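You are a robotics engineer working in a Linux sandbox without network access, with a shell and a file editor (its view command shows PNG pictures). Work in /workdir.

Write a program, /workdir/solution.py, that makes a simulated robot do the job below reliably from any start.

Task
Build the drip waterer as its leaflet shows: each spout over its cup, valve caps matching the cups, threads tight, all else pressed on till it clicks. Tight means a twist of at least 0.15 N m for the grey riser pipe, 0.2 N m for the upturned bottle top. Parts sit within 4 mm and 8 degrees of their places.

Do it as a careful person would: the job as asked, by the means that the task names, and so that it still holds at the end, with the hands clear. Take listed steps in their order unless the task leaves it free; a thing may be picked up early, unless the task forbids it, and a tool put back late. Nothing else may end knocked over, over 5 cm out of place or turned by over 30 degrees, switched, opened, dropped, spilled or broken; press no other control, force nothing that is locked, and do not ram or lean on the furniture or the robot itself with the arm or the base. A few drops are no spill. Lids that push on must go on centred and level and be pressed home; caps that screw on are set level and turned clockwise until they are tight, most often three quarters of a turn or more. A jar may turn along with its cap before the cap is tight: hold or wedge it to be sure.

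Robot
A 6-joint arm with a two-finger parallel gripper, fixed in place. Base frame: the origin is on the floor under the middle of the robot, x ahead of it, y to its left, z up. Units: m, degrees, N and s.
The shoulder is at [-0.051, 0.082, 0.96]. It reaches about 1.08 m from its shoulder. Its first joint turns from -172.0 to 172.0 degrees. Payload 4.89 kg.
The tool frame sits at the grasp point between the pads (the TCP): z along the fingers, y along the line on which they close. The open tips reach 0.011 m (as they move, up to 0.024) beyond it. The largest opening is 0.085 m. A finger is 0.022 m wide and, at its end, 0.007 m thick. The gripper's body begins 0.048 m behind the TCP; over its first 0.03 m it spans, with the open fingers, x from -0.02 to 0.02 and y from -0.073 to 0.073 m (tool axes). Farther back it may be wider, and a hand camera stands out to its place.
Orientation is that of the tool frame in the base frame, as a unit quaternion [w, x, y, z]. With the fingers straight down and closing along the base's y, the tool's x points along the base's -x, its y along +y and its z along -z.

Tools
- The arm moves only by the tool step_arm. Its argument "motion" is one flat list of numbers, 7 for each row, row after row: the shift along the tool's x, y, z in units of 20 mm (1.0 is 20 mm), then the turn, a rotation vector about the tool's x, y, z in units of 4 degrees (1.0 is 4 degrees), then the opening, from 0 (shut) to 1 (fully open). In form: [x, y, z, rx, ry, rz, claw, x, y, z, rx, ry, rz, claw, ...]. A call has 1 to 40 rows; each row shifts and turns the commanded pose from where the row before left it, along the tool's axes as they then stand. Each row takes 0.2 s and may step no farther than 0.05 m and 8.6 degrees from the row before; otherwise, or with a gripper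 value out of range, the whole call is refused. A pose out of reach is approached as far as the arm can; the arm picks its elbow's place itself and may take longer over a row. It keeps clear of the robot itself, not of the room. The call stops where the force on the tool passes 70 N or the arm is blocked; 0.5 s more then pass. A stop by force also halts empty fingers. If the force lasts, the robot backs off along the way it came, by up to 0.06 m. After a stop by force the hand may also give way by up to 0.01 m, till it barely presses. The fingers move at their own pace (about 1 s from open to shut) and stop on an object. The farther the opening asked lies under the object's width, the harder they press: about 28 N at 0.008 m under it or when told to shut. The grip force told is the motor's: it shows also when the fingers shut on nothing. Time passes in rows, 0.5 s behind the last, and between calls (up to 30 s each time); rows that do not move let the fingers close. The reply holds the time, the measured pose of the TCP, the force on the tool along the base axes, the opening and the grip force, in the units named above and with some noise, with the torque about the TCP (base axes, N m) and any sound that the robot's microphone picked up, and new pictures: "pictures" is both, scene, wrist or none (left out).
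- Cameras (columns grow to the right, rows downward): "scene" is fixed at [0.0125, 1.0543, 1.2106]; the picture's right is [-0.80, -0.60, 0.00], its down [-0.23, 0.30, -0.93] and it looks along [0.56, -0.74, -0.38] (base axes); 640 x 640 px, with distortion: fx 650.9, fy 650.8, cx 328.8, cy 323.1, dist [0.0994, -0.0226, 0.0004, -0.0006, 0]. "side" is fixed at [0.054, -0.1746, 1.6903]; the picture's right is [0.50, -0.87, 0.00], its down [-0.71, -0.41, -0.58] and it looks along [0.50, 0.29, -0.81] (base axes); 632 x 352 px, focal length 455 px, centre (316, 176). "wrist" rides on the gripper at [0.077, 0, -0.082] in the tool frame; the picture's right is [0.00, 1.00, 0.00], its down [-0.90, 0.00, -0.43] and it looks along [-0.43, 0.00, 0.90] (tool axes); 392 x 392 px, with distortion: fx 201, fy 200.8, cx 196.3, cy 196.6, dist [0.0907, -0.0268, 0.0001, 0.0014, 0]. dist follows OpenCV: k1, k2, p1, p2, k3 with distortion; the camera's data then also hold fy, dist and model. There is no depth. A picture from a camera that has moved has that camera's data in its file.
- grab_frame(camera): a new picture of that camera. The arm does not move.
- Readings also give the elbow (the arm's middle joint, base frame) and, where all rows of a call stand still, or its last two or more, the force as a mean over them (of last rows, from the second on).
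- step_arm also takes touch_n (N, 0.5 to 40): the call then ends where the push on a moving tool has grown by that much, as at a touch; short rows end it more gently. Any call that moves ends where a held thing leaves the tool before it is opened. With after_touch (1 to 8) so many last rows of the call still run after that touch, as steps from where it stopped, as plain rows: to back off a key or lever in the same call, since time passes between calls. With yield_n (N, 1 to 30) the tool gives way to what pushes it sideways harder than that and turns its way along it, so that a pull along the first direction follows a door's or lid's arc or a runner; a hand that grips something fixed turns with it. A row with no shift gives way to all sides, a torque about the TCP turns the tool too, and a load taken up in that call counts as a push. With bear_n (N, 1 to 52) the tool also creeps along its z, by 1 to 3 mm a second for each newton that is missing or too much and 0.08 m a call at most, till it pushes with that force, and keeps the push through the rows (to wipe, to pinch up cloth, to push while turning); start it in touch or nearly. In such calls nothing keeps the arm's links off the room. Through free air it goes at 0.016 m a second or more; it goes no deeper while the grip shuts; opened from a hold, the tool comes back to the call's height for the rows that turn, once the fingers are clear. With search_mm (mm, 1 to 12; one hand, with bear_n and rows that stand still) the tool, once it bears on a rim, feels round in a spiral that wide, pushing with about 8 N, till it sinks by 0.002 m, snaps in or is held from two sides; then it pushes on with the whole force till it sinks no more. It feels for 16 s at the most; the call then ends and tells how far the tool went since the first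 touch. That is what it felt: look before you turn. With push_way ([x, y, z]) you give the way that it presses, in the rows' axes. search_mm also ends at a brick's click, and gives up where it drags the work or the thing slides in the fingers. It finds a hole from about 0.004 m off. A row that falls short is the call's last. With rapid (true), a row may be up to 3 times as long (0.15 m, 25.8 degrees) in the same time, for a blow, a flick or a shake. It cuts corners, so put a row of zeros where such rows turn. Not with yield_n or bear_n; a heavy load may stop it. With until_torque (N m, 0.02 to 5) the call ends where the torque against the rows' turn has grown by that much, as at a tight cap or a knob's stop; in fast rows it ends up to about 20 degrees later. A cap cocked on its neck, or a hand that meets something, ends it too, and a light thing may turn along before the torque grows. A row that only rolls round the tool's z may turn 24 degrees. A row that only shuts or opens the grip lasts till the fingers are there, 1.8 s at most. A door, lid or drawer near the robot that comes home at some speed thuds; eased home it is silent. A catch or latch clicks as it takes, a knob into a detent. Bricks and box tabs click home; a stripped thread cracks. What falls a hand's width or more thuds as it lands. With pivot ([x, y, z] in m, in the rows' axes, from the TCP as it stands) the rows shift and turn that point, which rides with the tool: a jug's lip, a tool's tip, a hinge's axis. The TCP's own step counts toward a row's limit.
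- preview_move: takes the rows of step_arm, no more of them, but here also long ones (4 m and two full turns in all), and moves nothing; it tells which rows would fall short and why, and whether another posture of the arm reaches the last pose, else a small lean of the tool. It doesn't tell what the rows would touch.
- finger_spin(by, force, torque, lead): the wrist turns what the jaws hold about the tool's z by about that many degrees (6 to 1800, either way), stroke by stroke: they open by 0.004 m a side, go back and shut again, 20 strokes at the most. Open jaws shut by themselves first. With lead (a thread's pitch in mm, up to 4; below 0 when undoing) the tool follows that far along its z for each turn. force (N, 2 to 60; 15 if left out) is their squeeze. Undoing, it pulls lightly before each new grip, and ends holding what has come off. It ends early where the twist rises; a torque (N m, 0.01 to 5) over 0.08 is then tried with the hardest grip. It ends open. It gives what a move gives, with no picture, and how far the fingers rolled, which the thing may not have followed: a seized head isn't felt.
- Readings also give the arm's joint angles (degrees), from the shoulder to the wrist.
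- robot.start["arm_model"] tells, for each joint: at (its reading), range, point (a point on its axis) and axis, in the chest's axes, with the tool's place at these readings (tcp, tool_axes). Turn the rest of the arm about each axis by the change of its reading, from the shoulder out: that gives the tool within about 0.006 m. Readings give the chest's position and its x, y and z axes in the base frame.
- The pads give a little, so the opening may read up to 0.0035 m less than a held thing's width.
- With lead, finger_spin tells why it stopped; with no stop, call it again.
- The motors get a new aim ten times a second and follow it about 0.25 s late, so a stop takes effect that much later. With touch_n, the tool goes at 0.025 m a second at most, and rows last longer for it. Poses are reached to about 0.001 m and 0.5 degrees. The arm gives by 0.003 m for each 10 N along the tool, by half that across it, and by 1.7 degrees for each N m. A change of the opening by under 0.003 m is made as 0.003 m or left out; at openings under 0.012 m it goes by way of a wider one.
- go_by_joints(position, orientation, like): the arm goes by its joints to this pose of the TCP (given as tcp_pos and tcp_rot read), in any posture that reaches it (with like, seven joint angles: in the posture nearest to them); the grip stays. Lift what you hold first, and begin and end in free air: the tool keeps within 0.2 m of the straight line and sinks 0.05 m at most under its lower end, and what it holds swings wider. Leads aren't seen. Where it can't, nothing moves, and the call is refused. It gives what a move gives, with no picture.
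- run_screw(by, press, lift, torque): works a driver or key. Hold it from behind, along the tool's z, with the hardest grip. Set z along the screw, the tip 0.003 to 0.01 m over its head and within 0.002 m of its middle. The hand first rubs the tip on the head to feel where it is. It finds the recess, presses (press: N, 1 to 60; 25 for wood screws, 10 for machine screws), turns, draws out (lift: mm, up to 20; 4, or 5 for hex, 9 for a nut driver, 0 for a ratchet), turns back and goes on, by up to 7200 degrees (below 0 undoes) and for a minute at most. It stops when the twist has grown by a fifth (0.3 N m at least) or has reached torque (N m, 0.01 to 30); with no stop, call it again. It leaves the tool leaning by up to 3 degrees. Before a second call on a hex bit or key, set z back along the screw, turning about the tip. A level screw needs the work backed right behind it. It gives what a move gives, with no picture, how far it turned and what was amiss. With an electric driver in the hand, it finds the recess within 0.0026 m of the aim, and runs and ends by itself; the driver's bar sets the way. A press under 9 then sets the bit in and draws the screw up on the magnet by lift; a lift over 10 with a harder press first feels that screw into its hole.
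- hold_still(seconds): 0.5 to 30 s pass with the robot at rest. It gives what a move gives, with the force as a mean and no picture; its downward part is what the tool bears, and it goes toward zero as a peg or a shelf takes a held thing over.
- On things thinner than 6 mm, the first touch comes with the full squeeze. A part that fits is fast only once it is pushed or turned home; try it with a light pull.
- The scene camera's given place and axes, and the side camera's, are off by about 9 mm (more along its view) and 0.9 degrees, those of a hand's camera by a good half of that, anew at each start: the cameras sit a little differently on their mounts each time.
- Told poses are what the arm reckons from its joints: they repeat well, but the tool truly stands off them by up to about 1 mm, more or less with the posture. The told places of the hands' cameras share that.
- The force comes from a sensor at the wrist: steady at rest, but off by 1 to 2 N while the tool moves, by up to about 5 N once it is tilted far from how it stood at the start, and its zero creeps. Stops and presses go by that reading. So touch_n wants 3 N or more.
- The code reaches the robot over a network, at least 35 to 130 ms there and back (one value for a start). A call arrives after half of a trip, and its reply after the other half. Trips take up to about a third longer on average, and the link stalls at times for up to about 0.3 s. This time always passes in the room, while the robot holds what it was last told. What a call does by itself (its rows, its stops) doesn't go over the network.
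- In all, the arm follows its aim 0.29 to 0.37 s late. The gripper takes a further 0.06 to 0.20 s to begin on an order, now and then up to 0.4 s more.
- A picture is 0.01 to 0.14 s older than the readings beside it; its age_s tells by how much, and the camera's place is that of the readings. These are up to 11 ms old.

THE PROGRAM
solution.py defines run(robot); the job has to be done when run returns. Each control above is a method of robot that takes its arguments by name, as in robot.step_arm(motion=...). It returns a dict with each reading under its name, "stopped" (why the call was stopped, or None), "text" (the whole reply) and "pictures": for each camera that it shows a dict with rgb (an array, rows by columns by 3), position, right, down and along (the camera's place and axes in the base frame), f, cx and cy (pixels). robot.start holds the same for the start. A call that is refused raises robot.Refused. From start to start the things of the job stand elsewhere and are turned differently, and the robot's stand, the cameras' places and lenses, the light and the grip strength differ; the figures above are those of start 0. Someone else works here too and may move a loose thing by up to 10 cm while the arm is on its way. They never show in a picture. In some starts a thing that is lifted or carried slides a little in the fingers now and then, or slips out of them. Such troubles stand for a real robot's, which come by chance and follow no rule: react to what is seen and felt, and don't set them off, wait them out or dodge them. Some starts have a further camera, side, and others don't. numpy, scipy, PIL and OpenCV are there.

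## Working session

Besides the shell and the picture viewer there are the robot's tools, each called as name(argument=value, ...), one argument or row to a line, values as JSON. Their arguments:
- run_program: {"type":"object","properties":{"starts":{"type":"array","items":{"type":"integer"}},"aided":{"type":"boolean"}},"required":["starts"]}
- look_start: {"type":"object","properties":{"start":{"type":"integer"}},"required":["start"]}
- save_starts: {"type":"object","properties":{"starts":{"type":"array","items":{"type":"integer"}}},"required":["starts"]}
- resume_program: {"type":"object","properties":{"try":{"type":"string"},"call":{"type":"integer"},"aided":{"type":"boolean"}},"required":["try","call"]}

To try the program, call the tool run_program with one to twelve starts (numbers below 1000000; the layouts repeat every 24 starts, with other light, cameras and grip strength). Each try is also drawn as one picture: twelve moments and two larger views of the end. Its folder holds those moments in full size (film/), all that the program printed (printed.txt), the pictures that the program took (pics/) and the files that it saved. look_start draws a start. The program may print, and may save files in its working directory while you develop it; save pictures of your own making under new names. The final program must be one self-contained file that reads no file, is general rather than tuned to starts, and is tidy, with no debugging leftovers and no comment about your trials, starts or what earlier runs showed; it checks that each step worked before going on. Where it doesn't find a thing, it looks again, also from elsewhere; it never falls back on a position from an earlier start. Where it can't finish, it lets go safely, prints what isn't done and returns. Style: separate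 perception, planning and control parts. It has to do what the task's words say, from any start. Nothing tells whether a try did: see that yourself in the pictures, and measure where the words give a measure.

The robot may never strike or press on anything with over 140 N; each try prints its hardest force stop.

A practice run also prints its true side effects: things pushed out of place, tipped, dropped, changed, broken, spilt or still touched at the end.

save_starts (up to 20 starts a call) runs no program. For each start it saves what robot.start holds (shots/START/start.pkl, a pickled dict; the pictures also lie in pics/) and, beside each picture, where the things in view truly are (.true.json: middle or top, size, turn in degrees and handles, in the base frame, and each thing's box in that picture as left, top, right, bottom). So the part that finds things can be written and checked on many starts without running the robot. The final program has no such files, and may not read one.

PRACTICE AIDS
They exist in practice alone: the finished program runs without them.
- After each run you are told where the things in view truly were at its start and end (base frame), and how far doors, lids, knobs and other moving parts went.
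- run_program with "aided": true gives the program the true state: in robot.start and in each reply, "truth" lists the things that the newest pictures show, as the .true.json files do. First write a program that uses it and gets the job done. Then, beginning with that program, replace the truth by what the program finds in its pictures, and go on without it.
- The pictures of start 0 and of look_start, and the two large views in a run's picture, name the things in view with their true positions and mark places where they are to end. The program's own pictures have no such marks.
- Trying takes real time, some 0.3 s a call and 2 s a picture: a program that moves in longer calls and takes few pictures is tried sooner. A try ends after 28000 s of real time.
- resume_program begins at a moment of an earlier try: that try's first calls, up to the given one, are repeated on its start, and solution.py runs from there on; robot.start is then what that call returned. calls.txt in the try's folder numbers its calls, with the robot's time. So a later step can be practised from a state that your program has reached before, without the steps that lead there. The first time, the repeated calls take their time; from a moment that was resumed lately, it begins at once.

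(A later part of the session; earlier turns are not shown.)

```bash
cd /workdir && cat src/e_scene.py
```

```text
def turned_to_handle(kind, pose, views, others):
    """The cup's pose, turned to where its handle stands out from its body."""
    body, handle = Solids.join(shape.solids for shape in kind.shapes[:-1]).grown(0.001).moved(pose), kind.shapes[-1]
    poses = [pose @ turn(Z, yaw) for yaw in range(0, 360, 4)]
    points = np.concatenate([apply(turned, handle.points) for turned in poses])
    total, count = np.zeros((2, len(points)))
    for view in views:
        pixels = view.project(points)
        seen = view.camera.inside(pixels) & ~body.hide(points + 0.1 * unit(points - view.eye), view.eye)
        seen &= ~Solids.join([others, view.hand]).hide(points, view.eye)
        total += seen * view.likeness(handle.colour, pixels)
        count += seen
    share = total.reshape(len(poses), -1).sum(axis=1) / (count.reshape(len(poses), -1).sum(axis=1) + 4)
    return poses[np.argmax(share - 0.4 * (np.roll(share, 3) + np.roll(share, -3)))]


def hole_down(kind, pose, views, others):
    """The cap's pose, turned over if its dark hole shows at the wrong end."""
    def darkness(end):
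        total, count = 0.02, 0.1
        spots = apply(end, Lathe.spin(np.repeat([[0.0012, 0], [0.0078, 0]], 8, axis=0), np.arange(16) * np.pi / 4))
        for view in views:
            facing, pixels = -end[:3, 2] @ unit(view.eye - end[:3, 3]), view.project(spots)
            hidden = Solids.join([others, view.hand]).hide(spots + 0.003 * unit(view.eye - spots), view.eye)
            if facing > 0.2 and view.camera.inside(pixels).all() and not hidden.any():
                middle, ring = np.median(sample(view.image, pixels).mean(axis=1).reshape(2, 8), axis=1)
                total, count = total + facing * (1 - middle / (ring + 1)), count + facing
        return total / count

    DEBUG("ends", round(darkness(pose), 2), round(darkness(pose @ shift(z=kind.top) @ FLIP), 2))
    return max(pose, pose @ shift(z=kind.top) @ FLIP, key=darkness)


def bend_shows(pose, view, redness, reach):
    """Up to 1, how much of the rim of the spout's tube has copper within it and none without, at that reach."""
    tube, angles = SPOUT.shapes[1], np.arange(16)[:, None] * np.pi / 8
    beads = apply(pose, tube.points)
    rays, distances = unit(beads - view.eye), np.linalg.norm(beads - view.eye, axis=1)
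    up = unit(np.cross(rays, view.tool[:3, 1]))
    out = (up[:, None] * np.cos(angles) + np.cross(rays, up)[:, None] * np.sin(angles)).reshape(-1, 3)
    rim = np.repeat(beads, len(angles), axis=0) + tube.radius * out
    free = (unit(rim - view.eye) @ rays.T < np.cos(0.96 * tube.radius / distances)).all(axis=1)
    pixels = view.project(rim[free])
    step = reach * unit(view.project(rim[free] + 1e-4 * out[free]) - pixels)
    seen = view.camera.inside(pixels) & ~view.hand.hide(rim[free], view.eye)
    drops = sample(redness, pixels - step) - sample(redness, pixels + step)
    return np.clip(drops / 0.1, -0.3, 1)[seen].sum() / (seen.sum() + 15)


def slid_spout(pose, view):
    """The pose of a held spout if its bend, close before the camera, shows that it has moved in the fingers."""
    tool = inverse(pose) @ view.tool
    across, closing, out = tool[:3, :3].T
    if across[0] < 0.7 or out[2] > -0.8:
        return None
    pivot, usual = shift(z=tool[2, 3] - 0.019), np.array([0.007, 0.002, 7, 4])
    red, green, random = view.image[..., 0], view.image[..., 1], np.random.default_rng(0)

    def moved(slide, aside, nod, spin):
        return pose @ pivot @ shift(*slide * out + aside * across) @ turn(closing, nod) @ turn(Z, spin) @ inverse(pivot)

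    guesses = random.normal([0.7, 0, 0, 0], [1, 0.3, 1.3, 1], (400, 4))
    for spread in np.geomspace(0.4, 0.03, 16):
        reach = 1 + 10 * spread
        redness = cv2.GaussianBlur(np.clip((red - green) / (red + green + 10), 0, 0.2), (0, 0), 0.6 * reach)
        scores = [bend_shows(moved(*guess * usual), view, redness, reach) - 0.01 * np.abs(guess).sum()
                  for guess in guesses]
        best = guesses[np.argsort(scores)[::-1][:10]]
        guesses = np.r_[best, random.normal(np.repeat(best, 6, axis=0), spread)]
    found = moved(*best[0] * usual)
    DEBUG("in hand", (best[0] * usual * [1000, 1000, 1, 1]).round(1), round(max(scores), 2), round(apart(SPOUT, pose, found) * 1000, 1))
    return found if max(scores) > 0.3 and apart(SPOUT, pose, found) > 0.0055 else None


class Scene:
    """What is known of the table and of the things on it."""

    def __init__(self):
        self.base, self.rack = Thing("base", BASE), Thing("spout rack", RACK)
        self.block, self.leaflet = Thing("block", BLOCK), Thing("leaflet", LEAFLET)
        self.parts = [Thing(*step) for step in leaflet_steps()]
        self.things = [self.base, self.leaflet, self.rack, self.block, *self.parts]
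        self.level, self.low, self.high = 0.0, None, None

    @property
    def room(self):
        """The table, and the wall behind it with its window sill."""
        (x0, y0), (x1, y1), z = self.low, self.high, self.level
        return Solids.join([cuboid((x0, x1), (y0, y1), (z - 0.1, z)), cuboid((x1, x1 + 0.1), (-2, 2), (0, z + 0.2)),
                            cuboid((x1 + 0.02, x1 + 0.1), (-2, 2), (0, 2)),
                            cuboid((x1 - SILL_DEPTH, x1 + 0.1), (-2, 2), z + SILL_HEIGHTS)])

    @property
    def sill_gap(self):
        """How far the riser's place is in front of the window sill."""
        return self.high[0] - SILL_DEPTH - apply(self.base.pose, [STUD_X, VALVE_ROW, 0])[0]

    def solids(self, *without):
        return Solids.join(thing.solids for thing in self.things if thing.pose is not None and thing not in without)

    def goal(self, part):
        return self.base.pose @ part.place

    def is_seated(self, part, pose):
        """Whether the part at that pose is on its seat, though it may not be home yet, nor a spout turned true."""
        off = inverse(self.goal(part)) @ pose
        turned = angle_between(off[:3, 2], Z) if part.kind.symmetric else gap(off, np.eye(4))[1]
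        aside, askew = (0.0045, 8) if part.clicked or part.fixed else (0.003, 20 if part.kind is SPOUT else 5)
        return np.hypot(*off[:2, 3]) < aside and -aside < off[2, 3] < part.joint.play + 0.001 and turned < askew

    def find_table(self, views, levels):
        """Takes the level at which the views agree best about the table, and the table's extent there."""
        plan = PlanView(views, (-0.1, -1.0), (1.3, 1.3), 0.01)

        def blur(z):
            share = plan.share("table", z)[sum(row[1].astype(int) for row in plan.sightings(z)) > 1]
            return (share @ (1 - share) + 1) / (share.sum() + 1)

        self.level = min(levels, key=blur)
        mask = cv2.morphologyEx(np.uint8(plan.share("table", self.level) > 0.5), cv2.MORPH_OPEN, np.ones((3, 3)))
        count, labels, stats, _ = cv2.connectedComponentsWithStats(mask)
        if count > 1:
            cells = plan.grid[labels == 1 + stats[1:, cv2.CC_STAT_AREA].argmax()][:, :2]
            self.low, self.high = cells.min(axis=0) - 0.005, cells.max(axis=0) + 0.005
        return count > 1

    def plan_view(self, views, cell, around=SHOULDER, reach=9.0):
        """A plan view of the whole table, or of that reach round a point."""
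        centre = np.clip(around[:2], self.low, self.high)
        return PlanView(views, np.maximum(centre - reach, self.low), np.minimum(centre + reach, self.high), cell)

    def views_of(self, thing, pose, views, count=5):
        """The nearest views that show the thing at that pose."""
        centre, others = apply(pose, thing.kind.centre[None]), self.solids(thing)

        def shows(view):
            return (view.camera.inside(view.project(centre))[0]
                    and not Solids.join([others, view.hand]).hide(centre + 0.02 * unit(view.eye - centre), view.eye)[0])

        return sorted(filter(shows, views), key=lambda view: np.linalg.norm(view.eye - centre))[:count]

    def roominess(self, thing, pose):
        """From 0 to 1, how free of other things a part would be. Upright parts other than caps may stand in things."""
        is_cap = thing.name.endswith("cap")
        if thing.joint is None or not is_cap and pose[2, 2] > 0.9:
            return 1.0
        core = CAP_WALL if is_cap else thing.kind.spheres[:, :3]
        return (self.solids(thing).distance(apply(pose, core)) > 0).mean() ** 2

    def quality(self, thing, pose, views):
        """From 0 to 1, how well the views bear the pose out. A part must neither float nor be sunk in things."""
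        kind, others = thing.kind, self.solids(thing)
        edges, colours, amount = agreement(kind, pose, views, others)
        quality = edges * np.sqrt(colours) * amount / (amount + 5)
        if thing.joint is None:
            return quality
        height, gaps = bottom(kind.spheres, pose) - self.level, others.distance(apply(pose, kind.spheres[:, :3]))
        resting = height > (-0.004 if kind.symmetric else -0.008) and min(height, *gaps - kind.spheres[:, 3]) < 0.008
        return quality * (1 if resting else 0.6) * self.roominess(thing, pose)

    def try_pose(self, thing, pose, views, freedom=SLIDING):
        """Fits the thing from that pose on; gives the fit's quality, the pose and the views used."""
        kind, others = thing.kind, self.solids(thing)
        if not views:
            return 0.0, pose, views
        if kind is SPOUT:
            yaws = (0, -8, 8, -16, 16) if freedom is not FREE and pose[2, 2] > 0.9 else [0]
            poses = [fit(kind, pose @ turn(Z, yaw), views, others, freedom, (4, 3, 2, 1.5)) for yaw in yaws]
            return max(((self.quality(thing, pose, views), pose, views) for pose in poses), key=first)
        reaches = (10, 8, 6, 4) if freedom is FREE or thing.joint is None else (6, 4)
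        pose = fit(kind, fit(kind, pose, views, others, freedom, reaches, by_colour=True), views, others, freedom)
        if thing.name.endswith("cup"):
            pose = fit(kind, turned_to_handle(kind, pose, views, others), views, others, freedom, (2, 1.5))
        return self.quality(thing, pose, views), pose, views

    def rests_near(self, part, pose):
        """The poses near that one in which the part would rest, each with the freedom that is left to it.

        A cap or the strainer gets all of its attitudes, for its stubby head looks much alike in them.
        """
        kind = part.kind
        head = kind.grips[0][0] * Z if kind is STRAINER else kind.centre
        for rest, _, _ in kind.rests[:2] if kind is not SPOUT else [(UPRIGHT, [], 0), kind.rests[0]]:
            up = pose[:3, :3] @ apply(turn(Z, heading(pose[2, :3]) - heading(rest[2, :3])), rest[2, :3])
            options = [turn(unit(np.cross(up, Z)), angle_between(up, Z)) @ pose] * (angle_between(up, Z) < 20)
            if part.name.endswith("cap") or kind is STRAINER:
                options = [turn(Z, yaw) @ rest for yaw in range(0, 360 if kind is STRAINER else 180, 30)]
            for option in options if rest[2, 3] else options[:1]:
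                option = shift(*apply(pose, head) - apply(option, head)) @ option
                drop = option[2, 3] - self.level - rest[2, 3]
                yield (raised(option, -drop), SLIDING) if abs(drop) < 0.004 else (option, LEVEL)

    def fit_freely(self, part, pose, views):
        """Like try_pose in any attitude. A slim spout is easily missed, so a doubtful fit is shaken and done anew."""
        row, random = self.try_pose(part, pose, views, FREE), np.random.default_rng(0)
        for _ in range(30):
            if part.kind is not SPOUT or not 0.15 < row[0] < 0.6:
                break
            centre = shift(*apply(row[1], part.kind.centre))
            shaken = centre @ twist(random.normal(0, np.repeat([0.003, 0.1], 3))) @ inverse(centre) @ row[1]
            row = max(row, self.try_pose(part, shaken, views, FREE), key=first)
        return row

    def refine(self, thing, pose, views, upset=False):
        """Like try_pose, for a part that may also lie propped up on something, or anyhow if it is upset."""
        kind = thing.kind
        if thing.joint is None or not (upset or kind in (BOTTLE, PIPE, STRAINER)):
            return self.try_pose(thing, pose, views)
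        free = self.fit_freely(thing, pose, views)
        starts = [start for near in [pose, free[1]][:1 + (apart(kind, pose, free[1]) > 0.003)]
                  for start in self.rests_near(thing, near)]
        row = max((self.try_pose(thing, start, views, freedom) for start, freedom in starts), key=first,
                  default=(0.0, pose, views))
        free = max(free, self.try_pose(thing, row[1], views, FREE), key=first)
        margin = 0.1 if free[1][2, 2] > 0.7 else 0.04
        if free[0] > row[0] + margin and (not starts or apart(kind, row[1], free[1]) > 0.003):
            row = free
        if thing.name.endswith("cap"):
            return row[0], hole_down(kind, row[1], views, self.solids(thing)), views
        return row

    def search(self, thing, plan, empty=(), tries=6, upset=False):
        """The best fit among the places where the colours suit the thing, but for those known to be empty."""
        taken, upset = Solids.join([self.solids(thing), *empty]), upset and thing.joint is not None
        best = 0.0, None, []
        for method in (plan.candidates, plan.tumbled)[:1 + upset]:
            found = sorted(((score * self.roominess(thing, pose), pose)
                            for score, pose in method(thing.kind, self.level, taken, 3 * tries)), key=first, reverse=True)
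            for score, pose in found[:tries]:
                if best[0] > thing.kind.sure + 0.1 and score < 0.75 * found[0][0]:
                    break
                best = max(best, self.refine(thing, pose, self.views_of(thing, pose, plan.views), upset), key=first)
        return best

    def is_perched(self, part):
        """Whether it is a round part that lies on another thing, from where it could roll away."""
        return (part.kind in (BOTTLE, PIPE) and part.pose is not None and abs(part.pose[2, 2]) < 0.5
                and part.centre[2] > self.level + part.kind.rests[1][0][2, 3] + 0.005)

    def is_on_rack(self, part):
        return part.kind is SPOUT and not part.fixed and part.pose is not None and self.rack.pose is not None \
            and any(apart(SPOUT, part.pose, along(peg[:3, 3], Z) @ turn(Z, heading(part.pose[:3, 0]))) < 0.008
                    for peg in pegs_of(self.rack.pose))

    def settle(self, thing, row, least=0.25):
        """Takes a fit that is good enough as the thing's pose; the base and the rack take their parts along."""
        quality, pose = row[:2]
        if quality <= least:
            return False
        if thing is self.rack and thing.pose is not None:
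            pose = min(pose, pose @ RACK_TURNED, key=lambda option: gap(option, thing.pose)[1])
        for part in self.parts:
            if thing is self.base and part.fixed or thing is self.rack and self.is_on_rack(part):
                part.pose = pose @ inverse(thing.pose) @ part.pose
        thing.quality, thing.pose = quality, pose
        return True

    def find_base(self, views):
        self.find_table(views, self.level + np.arange(-0.06, 0.061, 0.01))
        _, pose, near = self.search(self.base, self.plan_view(views, 0.006), tries=2)
        if pose is None:
            return False
        pose = fit(BASE, pose, near, Solids(), LEVEL, (10, 8, 6, 4, 3, 2, 1.5), calibrate=True)
        self.level = pose[2, 3]
        return self.settle(self.base, (self.quality(self.base, pose, near), pose))

    def calibrate(self, views):
        """Fits the base and the camera's mount together; the base also gives the table's true level."""
        near = self.views_of(self.base, self.base.pose, views, 12)
        pose = fit(BASE, self.base.pose, near, self.solids(self.base), LEVEL, (6, 4, 4, 3, 2, 1.5, 1.5), calibrate=True)
        self.settle(self.base, (self.quality(self.base, pose, near), pose), 0)
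        self.find_table(views, [pose[2, 3]])

    def find_things(self, views):
        """Finds the large things first, since they hide the small ones, and the block anew behind the bottle."""
        coarse, fine = self.plan_view(views, 0.006), self.plan_view(views, 0.003)
        loose = sorted((part for part in self.parts if part.kind is not SPOUT), key=lambda part: -part.kind.radius)
        for thing in (self.leaflet, self.rack, self.block, *loose):
            found = self.settle(thing, self.search(thing, coarse if thing.kind.radius > 0.05 else fine))
            if found and thing is self.rack:
                self.find_spouts(views)
        if self.block.pose is not None:
            starts = [self.block.pose @ turn(Z, yaw) for yaw in (0, -10, 10, -20, 20)]
            near = self.views_of(self.block, self.block.pose, views)
            self.settle(self.block, max((self.try_pose(self.block, pose, near) for pose in starts), key=first))
        DEBUG("survey", [(t.name, round(t.quality, 2), ERR(t, t.pose)) for t in self.things])

    def find_spouts(self, views):
        """The spouts stand on the pegs of the rack, which looks much the same from either side without them."""
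        spouts = [part for part in self.parts if part.kind is SPOUT]
        racks = [self.rack.pose, self.rack.pose @ RACK_TURNED]
        self.rack.pose = None
        rows = [[self.try_pose(spouts[0], peg, self.views_of(spouts[0], peg, views)) for peg in pegs_of(rack)]
                for rack in racks]
        side = np.argmax([sum(row[0] for row in pegs) for pegs in rows])
        self.rack.pose = racks[side]
        for spout, row in zip(spouts, rows[side]):
            self.settle(spout, row, 0.15)

    def checked(self, thing, view):
        """The thing's pose with the small correction that one view can give, or None if the view shows it gone."""
        others = self.solids(thing)
        freedom = SLIDING if thing.kind is BASE or thing.pose[2, 2] < 0.9 else SLIDING[:2]
        if agreement(thing.kind, thing.pose, [view], others)[2] < 15:
            return thing.pose
        pose = fit(thing.kind, thing.pose, [view], others, freedom, (4, 3, 2, 1.5))
        before, after = self.quality(thing, thing.pose, [view]), self.quality(thing, pose, [view])
        moved = np.linalg.norm(apply(pose, thing.kind.centre) - thing.centre)
        DEBUG("checked", round(before, 2), round(after, 2), round(moved * 1000, 1))
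        if moved < 0.0015 and after > max(before + (0 if thing.kind is BASE else 0.1), 0.25):
            return pose
        return thing.pose if before > max(after - 0.15, 0.2) or (after > 0.25 and moved < 0.003) else None
```

```bash
cd /workdir && cat src/e_perceive.py && cat src/b_models.py
```

```text
class Thing:
    """A part or a piece of furniture, with its pose and how well the pictures bore that out.

    clicked: it was heard to click home. fixed: it is in its place for good.
    failures: how often its handling went wrong. in_vain: how often it did since the part was last in the hand.
    missed: the tool's poses at which the fingers failed to take it.
    """

    def __init__(self, name, kind, place=None, joint=None, beneath=None):
        self.name, self.kind, self.place, self.joint, self.beneath = name, kind, place, joint, beneath
        self.pose, self.quality = None, 0.0
        self.clicked = self.fixed = False
        self.failures, self.in_vain, self.missed = 0, 0, []

    def trade_with(self, twin):
        """Swaps what is known of two like parts; each keeps its name and its place in the waterer."""
        for field in ("pose", "quality", "failures", "in_vain", "missed"):
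            vars(self)[field], vars(twin)[field] = vars(twin)[field], vars(self)[field]

    @property
    def upset(self):
        """Whether it may have fallen over."""
        return self.failures > 0

    @property
    def solids(self):
        return self.kind.solids.moved(self.pose)

    @property
    def centre(self):
        return apply(self.pose, self.kind.centre)


def visible(kind, pose, view, others, trace):
    """For each shape, what trace(shape, eye) gives, kept where the view shows it, in the model's frame."""
    back = inverse(pose)
    eye = apply(back, view.eye)
    screen = Solids.join([others, view.hand]).moved(back)
    found = []
    for shape in kind.shapes:
        columns = trace(shape, eye)
        keep = view.camera.inside(view.project(apply(pose, columns[0])))
        rest = Solids.join([screen, *(s.solids for s in kind.shapes if s is not shape)])
        keep[keep] = ~rest.hide(columns[0][keep] + 0.003 * unit(eye - columns[0][keep]), eye)
        found.append([column[keep] for column in columns])
    return found


def outline(kind, pose, view, others):
    """The points of the outline that the view shows, with their tangents, weights and colours."""
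    traced = visible(kind, pose, view, others, lambda shape, eye: shape.outline(eye))
    colours = np.repeat([shape.colour for shape in kind.shapes], [len(row[0]) for row in traced])
    points, tangents, weights = (np.concatenate(column) for column in zip(*traced))
    return [column[weights > 0] for column in (points, tangents, weights, colours)]


def skin(kind, pose, view, others):
    traced = visible(kind, pose, view, others, lambda shape, eye: [shape.skin(eye)])
    return [(shape.colour, points) for shape, (points,) in zip(kind.shapes, traced) if len(points)]


SLIDING = np.eye(6)[[0, 1, 5]]
LEVEL = np.eye(6)[[0, 1, 2, 5]]
FREE = np.eye(6)


def fit(kind, pose, views, others, freedom, reaches=(3, 2, 1.5), calibrate=False, by_colour=False):
    """Moves the model, by the twists in freedom about its centre, till its outline lies on the pictures' edges.

    With calibrate the correction of the camera's mount is fitted along with it, helped by the open fingertips.
    With by_colour the borders of the model's colours stand in for the edges: less exact, but found from afar.
    """
    camera, count = views[0].camera, len(freedom) + 6 * calibrate
    stiffness = np.r_[np.abs(freedom) @ [1e4, 1e4, 1e4, 10, 10, 10], [1e4, 1e4, 1e4, 1e3, 1e3, 1e3] * calibrate]

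    def changed(x):
        centre = shift(*apply(pose, kind.centre))
        moved = centre @ twist(x[:len(freedom)] @ freedom) @ inverse(centre) @ pose
        return moved, camera.correction @ twist(x[len(freedom):]) if calibrate else camera.correction

    def misses(x):
        moved, correction = changed(x)
        frames = [view.told @ correction for view, *_ in found]
        frames = [inverse(frame) @ (view.tool if points is tips else moved) for frame, (view, points, *_) in zip(frames, found)]
        return np.concatenate([((camera.pixels(apply(frame, points)) - edge) * normal).sum(axis=1)
                               for frame, (_, points, edge, normal, _) in zip(frames, found)])

    traced, traced_at, (tips, tip_runs) = None, pose, fingertip_edges()
    for reach in reaches:
        if traced is None or gap(pose, traced_at)[0] > 0.004 or gap(pose, traced_at)[1] > 3:
            traced, traced_at = [(view, *outline(kind, pose, view, others)) for view in views], pose
        found = []
        for view, points, tangents, weights, colours in traced:
            if len(points):
                placed = apply(pose, points), tangents @ pose[:3, :3].T, reach
                edge, normal, _, strength = view.borders(*placed, colours) if by_colour else view.edges(*placed)
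                found.append((view, points, edge, normal, weights * strength))
            if calibrate and reach <= 4:
                edge, normal, _, strength = view.edges(apply(view.tool, tips), tip_runs @ view.tool[:3, :3].T, reach)
                found.append((view, tips, edge, normal, 0.5 * strength))
        if not found:
            break
        miss, x = misses(np.zeros(count)), np.zeros(count)
        slopes = np.stack([(misses(step) - miss) / 1e-5 for step in np.eye(count) * 1e-5], axis=1)
        trust = np.concatenate([row[-1] for row in found]) * (np.abs(slopes).max(axis=1) < 1e5)
        for scale in reach * np.array([1, 0.6, 0.4, 0.25, 0.2, 0.2]):
            weight = trust / (1 + ((miss + slopes @ x) / scale) ** 2)
            x = -np.linalg.solve(slopes.T @ (slopes * weight[:, None]) + np.diag(stiffness), slopes.T @ (weight * miss))
        pose, camera.correction = changed(x)
    return pose


def agreement(kind, pose, views, others):
    """The share of the outline that lies on edges, the share of the skin in its colour, and how much shows."""
    edge_sum = edge_count = colour_sum = colour_count = 0.0
    for view in views:
        points, tangents, weights, _ = outline(kind, pose, view, others)
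        if len(points):
            _, _, offset, strength = view.edges(apply(pose, points), tangents @ pose[:3, :3].T, 3)
            edge_sum += weights @ (np.minimum(2 * strength, 1) * np.exp(-(offset / 1.2) ** 2))
            edge_count += weights.sum()
        for colour, points in skin(kind, pose, view, others):
            colour_sum += view.likeness(colour, view.project(apply(pose, points))).sum()
            colour_count += len(points)
    return edge_sum / (edge_count + 1e-9), colour_sum / (colour_count + 1e-9), edge_count


def apart(kind, pose, other):
    """How far two poses of a part differ at its ends."""
    ends = np.r_[[(0, 0, 0), kind.top * Z], kind.spheres[:, :3] * ([0, 0, 1] if kind.symmetric else 1)]
    return np.linalg.norm(apply(pose, ends) - apply(other, ends), axis=1).max()


class PlanView:
    """Maps of where a colour lies at a given height, fused from several views."""

    def __init__(self, views, low, high, cell):
        self.views, self.cell, self.sighted, self.shares = views, cell, {}, {}
        axes = (np.arange(a, b, cell) for a, b in zip(low, high))
        self.grid = np.stack(np.meshgrid(*axes, [0.0], indexing="ij"), axis=-1)[:, :, 0]

    def sightings(self, z):
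        """For each view the cells that it shows, their pixels and their weights."""
        if z not in self.sighted:
            points, rows = self.grid + z * Z, []
            for view in self.views:
                pixels = view.project(points).astype(np.float32)
                seen = view.camera.inside(pixels) & (sample(view.camera.past_hand(view.opening_mm), pixels) > 0.99)
                if seen.any():
                    distance = np.linalg.norm(view.eye - points[seen], axis=1)
                    rows.append((view, seen, pixels[seen], (view.eye[2] - z) ** 2 / distance ** 4))
            self.sighted = {z: rows}
        return self.sighted[z]

    def share(self, colour, z):
        if (colour, z) not in self.shares:
            total, weights = np.zeros((2, *self.grid.shape[:2]), np.float32)
            for view, seen, pixels, weight in self.sightings(z):
                total[seen] += weight * view.likeness(colour, pixels)
                weights[seen] += weight
            self.shares[colour, z] = total / (weights + 1e-6)
        return self.shares[colour, z]

    def slim_share(self, colour, z, width):
        """The same without the patches that are too broad for a thing of that width."""
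        if (colour, z, width) not in self.shares:
            size = int((1.3 * width + 0.015) / self.cell) | 1
            self.shares[colour, z, width] = cv2.morphologyEx(self.share(colour, z), cv2.MORPH_TOPHAT, np.ones((size, size)))
        return self.shares[colour, z, width]

    def matches(self, kind, pose, layers, level):
        """A map of how well the model, so turned and on a face at that level, fits the colours."""
        reach = np.ceil((kind.radius + 0.015) / self.cell)
        steps = np.arange(-reach, reach + 1) * self.cell
        window = np.stack(np.meshgrid(steps, steps, [0.0], indexing="ij"), axis=-1).reshape(-1, 3)
        score = 1.0
        for colour, height in layers:
            distance = kind.colours[colour].moved(pose).distance(window + height * Z).reshape(len(steps), -1)
            inside, around = distance < 0.001, (distance > 0.006) & (distance < 0.015)
            kernel = inside / inside.sum() - 0.8 * around / around.sum()
            slim = self.slim_share(colour, level + height, kind.width)
            response = cv2.filter2D(slim, -1, kernel, borderType=cv2.BORDER_CONSTANT)
            score = score * np.maximum(response, 0) ** (1 / len(layers))
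        return score

    def candidates(self, kind, level, taken, count):
        """The scores and the resting poses that fit the colours best, the best first."""
        found = []
        for rest, layers, yaw_step in (row for row in kind.rests if row[1]):
            poses = [turn(Z, yaw) @ rest for yaw in np.arange(0, 360, yaw_step)]
            scores = np.array([self.matches(kind, pose, layers, level) for pose in poses])
            best = scores.max(axis=0)
            cells = best > 0.08
            best[cells] *= taken.distance(self.grid[cells] + (level + layers[0][1]) * Z) > 0
            peaks = (best == cv2.dilate(best, np.ones((9, 9)))) & (best > 0.08)
            for i, j in np.argwhere(peaks)[np.argsort(-best[peaks])[:count]]:
                k = scores[:, i, j].argmax()
                for pose in [poses[k], poses[k - len(poses) // 2]][:len(poses)]:
                    found.append((best[i, j], shift(*self.grid[i, j] + level * Z) @ pose))
        return sorted(found, key=lambda row: -row[0])

    def volumes(self, kind, level, taken):
        """For each colour of the model, how surely it fills the cells over the table that are not taken."""
        layers = []
        for z in level + np.arange(0, 0.13, self.cell):
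            shares = np.array([cv2.morphologyEx(self.slim_share(colour, z, kind.width), cv2.MORPH_CLOSE, None) ** 2
                               for colour in kind.colours])
            shares *= np.clip(sum(row[1] * np.float32(0.5) for row in self.sightings(z)) - 0.25, 0, 1)
            cells = shares.max(axis=0) > 0.1
            near = taken.only(np.abs(taken.poses[:, 2, 3] - z) < taken.halves.max(axis=1) + 0.005)
            shares[:, cells] *= near.distance(self.grid[cells] + z * Z) > 0.002
            layers.append(shares)
            self.shares.clear()
        return np.stack(layers, axis=-1)

    def tumbled(self, kind, level, taken, count):
        """The same for any attitude and height: the best of many random guesses, each improved step by step."""
        volumes, origin = self.volumes(kind, level, taken), self.grid[0, 0] + level * Z
        clouds = [shape.solids.spheres()[:, :3] - kind.centre for shape in kind.shapes]
        clouds = [cloud[::len(cloud) // 16 + 1] for cloud in clouds]
        points, sizes = np.concatenate(clouds), [len(cloud) for cloud in clouds]
        colours = np.repeat([list(kind.colours).index(shape.colour) for shape in kind.shapes], sizes)
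        weights = np.repeat([np.ptp(cloud, axis=0).max() + 0.01 for cloud in clouds] / np.array(sizes), sizes)
        random = np.random.default_rng(0)

        def scores(turns, centres):
            cells = np.rint((points @ turns.transpose(0, 2, 1) + centres[:, None] - origin) / self.cell).astype(int)
            within = np.clip(cells, 0, np.array(volumes.shape[1:]) - 1)
            values = volumes[(colours, *within.transpose(2, 0, 1))] * (cells == within).all(axis=2) - (cells[..., 2] < 0)
            return values @ weights / weights.sum()

        def jitter(number, spread):
            return Rotation.from_rotvec(random.normal(0, 1, (number, 3)) * spread).as_matrix()

        main, number = np.bincount(colours).argmax(), 30000
        odds = volumes[main].ravel().astype(float) ** 3 + 1e-12
        anchors = np.unravel_index(random.choice(len(odds), number, p=odds / odds.sum()), volumes.shape[1:])
        rests = np.array([rest[:3, :3] for rest, _, _ in kind.rests])
        turns = jitter(number, 9 * Z) @ jitter(number, random.choice([0.1, 0.1, 2], (number, 1))) @ random.choice(rests, number)
        arms = np.einsum("nij,nj->ni", turns, random.choice(points[colours == main], number))
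        centres = origin + np.transpose(anchors) * self.cell - arms
        best = np.argsort(-scores(turns, centres))[:1500]
        for spread in np.geomspace(1.5, 0.2, 20):
            turns, centres = np.repeat(turns[best], 24, axis=0), np.repeat(centres[best], 24, axis=0)
            spreads = spread * (np.arange(len(turns)) % 24 > 0)[:, None]
            turns = jitter(len(turns), 0.15 * spreads) @ turns
            centres += random.normal(0, 0.004, centres.shape) * spreads
            values = scores(turns, centres)
            best = values.reshape(-1, 24).argmax(axis=1) + np.arange(0, len(turns), 24)
            best = best[np.argsort(-values[best])[:int(0.88 * len(best))]]
        found = []
        for i in best:
            pose = np.eye(4)
            pose[:3] = np.c_[turns[i], centres[i] - turns[i] @ kind.centre]
            if len(found) < count and values[i] > 0.1 and all(apart(kind, pose, other) > 0.02 for _, other in found):
                found.append((values[i], pose))
        return found


# ======================================================================================
# Models of the parts. Each stands on its origin with z up, as it does in the finished waterer.
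# ======================================================================================

class Kind:
    """The model of a thing.

    rests: the ways it may rest, as (pose on a level face, [(colour, height) to look for], step of yaws to try);
    those without colours are only reckoned with once it has fallen.
    grips: where the fingers may take it, as (height on its axis, width there, how far the tips go past it).
    symmetric: turning it about its own z changes nothing.
    sure: the quality of a fit from which on it is no chance likeness.
    """

    def __init__(self, shapes, rests=(), grips=(), symmetric=True, sure=0.4):
        self.shapes, self.grips, self.symmetric, self.sure = shapes, grips, symmetric, sure
        self.solids = Solids.join(shape.solids for shape in shapes)
        self.spheres = self.solids.spheres() if grips else None
        ends = np.concatenate([apply(pose, [half, -half]) for pose, half in zip(self.solids.poses, self.solids.halves)])
        self.centre = (ends.min(axis=0) + ends.max(axis=0)) / 2
        self.radius = np.linalg.norm(ends - self.centre, axis=1).max()
        self.top = ends[:, 2].max()
        self.width = np.ptp(ends, axis=0)[:2].min()
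        self.colours = {shape.colour: Solids.join(s.solids for s in shapes if s.colour == shape.colour)
                        for shape in shapes}
        self.rests = [(shift(*-apply(pose, self.centre)[:2]) @ pose, *search) for pose, *search in rests]


def resting(tilt, height, axis=Y):
    return shift(z=height) @ turn(axis, tilt)


def arc(centre, radii, angles):
    """Points of an ellipse in the x-z plane."""
    angles = np.radians(angles)
    return np.c_[centre[0] + radii[0] * np.cos(angles), 0 * angles, centre[1] + radii[1] * np.sin(angles)]


UPRIGHT = np.eye(4)
COLOUR_ORDER = ("red", "yellow", "blue", "white")
STATIONS = (-0.095, -0.020, 0.055, 0.130)
CUP_ROW, SPOUT_ROW, VALVE_ROW = -0.0417, 0.018, 0.056
STUD_X, DRAIN_X = -0.165, 0.178
SLATE_TOP, SHOULDER_TOP, PIPE_LENGTH, BOTTLE_LENGTH = 0.018, 0.044, 0.110, 0.125
SILL_DEPTH, SILL_HEIGHTS = 0.046, np.array([0.175, 0.213])
RACK_TOP, PEG_LENGTH, RACK_PEGS = 0.012, 0.012, (-0.09, -0.03, 0.03, 0.09)


def fitting(x, y, body, stem, top):
    profile = [(body, SLATE_TOP), (body, SHOULDER_TOP), (stem, SHOULDER_TOP), (stem, top)]
    return Lathe("brass", profile, (x, y), trust=0.3)


BASE = Kind([Slab("slate", (-0.2, 0.2), (-0.0785, 0.0785), (0, 0.017), trust=0.15),
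             Slab("tray", (-0.1317, 0.1667), (-0.0757, -0.0077), (0.017, 0.026),
                  [(x, CUP_ROW, 0.0214) for x in STATIONS]),
             Tube("copper", [(STUD_X, VALVE_ROW, 0.03), (DRAIN_X, VALVE_ROW, 0.03)], 0.006, trust=0.1),
             *(fitting(x, SPOUT_ROW, 0.0085, 0.003, 0.058) for x in STATIONS),
             *(fitting(x, VALVE_ROW, 0.010, 0.0026, 0.055) for x in STATIONS),
             fitting(STUD_X, VALVE_ROW, 0.016, 0.0073, 0.055), fitting(DRAIN_X, VALVE_ROW, 0.010, 0.005, 0.055)],
            [(UPRIGHT, [("tray", 0.025), ("slate", 0.016)], 4)], symmetric=False)
RACK = Kind([Slab("wood", (-0.040, 0.110), (-0.125, 0.125), (0, RACK_TOP)),
             *(Lathe("wood", [(0.003, RACK_TOP), (0.003, RACK_TOP + PEG_LENGTH)], (0, y), trust=0)
               for y in RACK_PEGS)],
            [(UPRIGHT, [("wood", 0.011)], 6)], symmetric=False)
RACK_TURNED = flat(2 * RACK.centre[0], 0, 0, 180)
BLOCK = Kind([Slab("wood", (-0.030, 0.030), (-0.04, 0.04), (0, 0.030), [(0, 0, 0.0066)]),
              Slab("wood", (-0.115, -0.030), (-0.04, 0.04), (0, 0.012)),
              Lathe("wood", [(0.0106, 0.012), (0.0106, 0.0305)], (-0.078, 0))],
             [(UPRIGHT, [("wood", 0.011)], 6)], symmetric=False)
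LEAFLET = Kind([Slab("paper", (0.002, 0.299), (-0.21, 0.21), (-0.004, 0), lean=60),
                *(Slab("paper", (x, 0.205), (-0.21, 0.21), (0, 1.6 * x), trust=0) for x in (0.004, 0.04, 0.08, 0.12))],
               [(UPRIGHT, [("paper", 0.002)], 6)], symmetric=False)


def pegs_of(rack):
    return [rack @ shift(0, y, RACK_TOP) for y in RACK_PEGS]


def cup(colour):
    body = [(0.0200, 0), (0.0234, 0.012), (0.0266, 0.024), (0.0270, 0.036), (0.0258, 0.0525)]
    return Kind([Lathe(colour, body), Lathe("plant", [(0.021, 0.0526), (0.020, 0.066), (0.010, 0.074)], trust=0),
                 Tube(colour, arc((0.028, 0.034), (0.014, 0.0125), np.linspace(-85, 85, 6)), 0.003)],
                [(UPRIGHT, [(colour, 0.02), ("plant", 0.062)], 360),
                 *((resting(90, 0.027) @ turn(Z, roll), [], 0) for roll in (58, -58, 140, -140))],
                [(0.033, 0.054, 0.009), (0.004, 0.050, 0.009)], symmetric=False)


def cap(colour, radius, height):
    return Kind([Lathe(colour, [(radius, 0), (radius, height)])],
                [(UPRIGHT, [(colour, 0.012)], 360), (resting(90, radius), [], 0)],
                [(0.012, 2 * radius, 0.0085), *((level, 2 * radius, 0.004) for level in (0.012, 0.0065, 0.0145))],
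                sure=0.55)


CAP_WALL = Lathe.spin(np.tile([[0.008, 0.004], [0.008, 0.016]], (8, 1)), np.arange(16) * np.pi / 8)
SPOUT = Kind([Lathe("black", [(0.0088, 0), (0.0088, 0.026)]),
              Tube("copper", [(0, 0, 0.026), *arc((0.030, 0.075), (0.030, 0.030), np.linspace(180, 0, 9))], 0.005),
              Lathe("black", [(0.004, 0.060), (0.0058, 0.066), (0.0058, 0.075)], (0.060, 0), trust=0.5)],
             [(resting(side, 0.008, X), [], 0) for side in (92, -92)],
             [(0.037, 0.010, 0.006), (0.05, 0.010, 0.012), (0.068, 0.010, 0.018), (0.016, 0.0176, 0.005)],
             symmetric=False, sure=0.5)
PIPE = Kind([Lathe("grey", [(0.016, 0), (0.016, 0.030), (0.012, 0.030), (0.012, 0.0933), (0.014, 0.0933),
                            (0.014, 0.0974), (0.0106, 0.0974), (0.0106, PIPE_LENGTH)])],
            [(UPRIGHT, [("grey", 0.015), ("grey", 0.085)], 360), (resting(92.7, 0.0175), [("grey", 0.016)], 10)],
            [(height, 0.024, depth) for height in (0.074, 0.056) for depth in (0.013, 0.008, 0.004)])
STRAINER = Kind([Lathe("steel", [(0.005, 0), (0.005, 0.025)], trust=0.5),
                 Lathe("orange", [(0.0075, 0.025), (0.0083, 0.027), (0.0083, 0.0365), (0.0075, 0.0392), (0.006, 0.041)])],
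                [(UPRIGHT, [("orange", 0.033)], 360), (resting(83, 0.005), [("orange", 0.008)], 15)],
                [(0.033, 0.0166, 0.0035)])
BOTTLE = Kind([Lathe("green", [(0.015, 0), (0.015, 0.022), (0.0205, 0.034), (0.0255, 0.046), (0.0285, 0.058),
                               (0.0285, BOTTLE_LENGTH)])],
              [(resting(0, 0.012), [("green", 0.06), ("green", 0.12)], 360),
               (resting(90, 0.0285), [("green", 0.028)], 10)],
              [(height, 0.057, depth) for height in (0.085, 0.105, 0.070) for depth in (0.016, 0.008)])
LID = Kind([Lathe("green", [(0.025, 0), (0.025, 0.0055), (0.030, 0.0055), (0.030, 0.0105), (0.009, 0.014),
                            (0.009, 0.030)])],
           [(UPRIGHT, [("green", 0.009)], 360)], [(0.024, 0.018, depth) for depth in (0.008, 0.004)])


# How a part joins the waterer. entry: the height over its seat at which it can first touch anything;
# play: the most by which it stands over its seat once it has slid on; capture: how far off it still slides on;
# rim: how far off it rests squarely on the rim; force: the push that slides it on; torque: a thread's least twist.
Joint = namedtuple("Joint", "fixing entry play capture rim force torque", defaults=[0.0])
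ON_TABLE = Joint("rest", 0.006, 0.02, 0.002, 0.0, 4)


def leaflet_steps():
    """The parts in the leaflet's order, as (name, kind, place in the frame of the base, joint, part beneath)."""
    riser = flat(STUD_X, VALVE_ROW, SHOULDER_TOP)
    bottle = riser @ shift(z=0.098)
    in_well, on_stem = Joint("rest", 0.008, 0.003, 0.0015, 0.008, 8), Joint("press", 0.013, 0.0075, 0.0015, 0.006, 10)
    in_socket = Joint("push", 0.014, 0.008, 0.0012, 0.006, 10)
    stations = list(zip(COLOUR_ORDER, STATIONS))
    return [*((f"{colour} cup", cup(colour), flat(x, CUP_ROW, SLATE_TOP, -60), in_well) for colour, x in stations),
            *((f"{colour} valve cap", cap(colour, 0.0111, 0.021), flat(x, VALVE_ROW, SHOULDER_TOP), on_stem)
              for colour, x in stations),
            *((f"{colour} cup's spout", SPOUT, flat(x, SPOUT_ROW, SHOULDER_TOP, -90), in_socket)
              for colour, x in stations),
            ("drain cap", cap("black", 0.010, 0.020), flat(DRAIN_X, VALVE_ROW, SHOULDER_TOP), on_stem),
            ("riser pipe", PIPE, riser, Joint("screw", 0.011, 0.0092, 0.001, 0.0125, 6, 0.15)),
            ("strainer", STRAINER, riser @ shift(z=0.085), Joint("rest", 0.025, 0.005, 0.0015, 0.009, 6), "riser pipe"),
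            ("bottle top", BOTTLE, bottle, Joint("screw", 0.0285, 0.0111, 0.001, 0.0125, 6, 0.2), "strainer"),
            ("lid", LID, bottle @ shift(z=0.118), Joint("press", 0.007, 0.004, 0.0015, 0.006, 8), "bottle top")]
```

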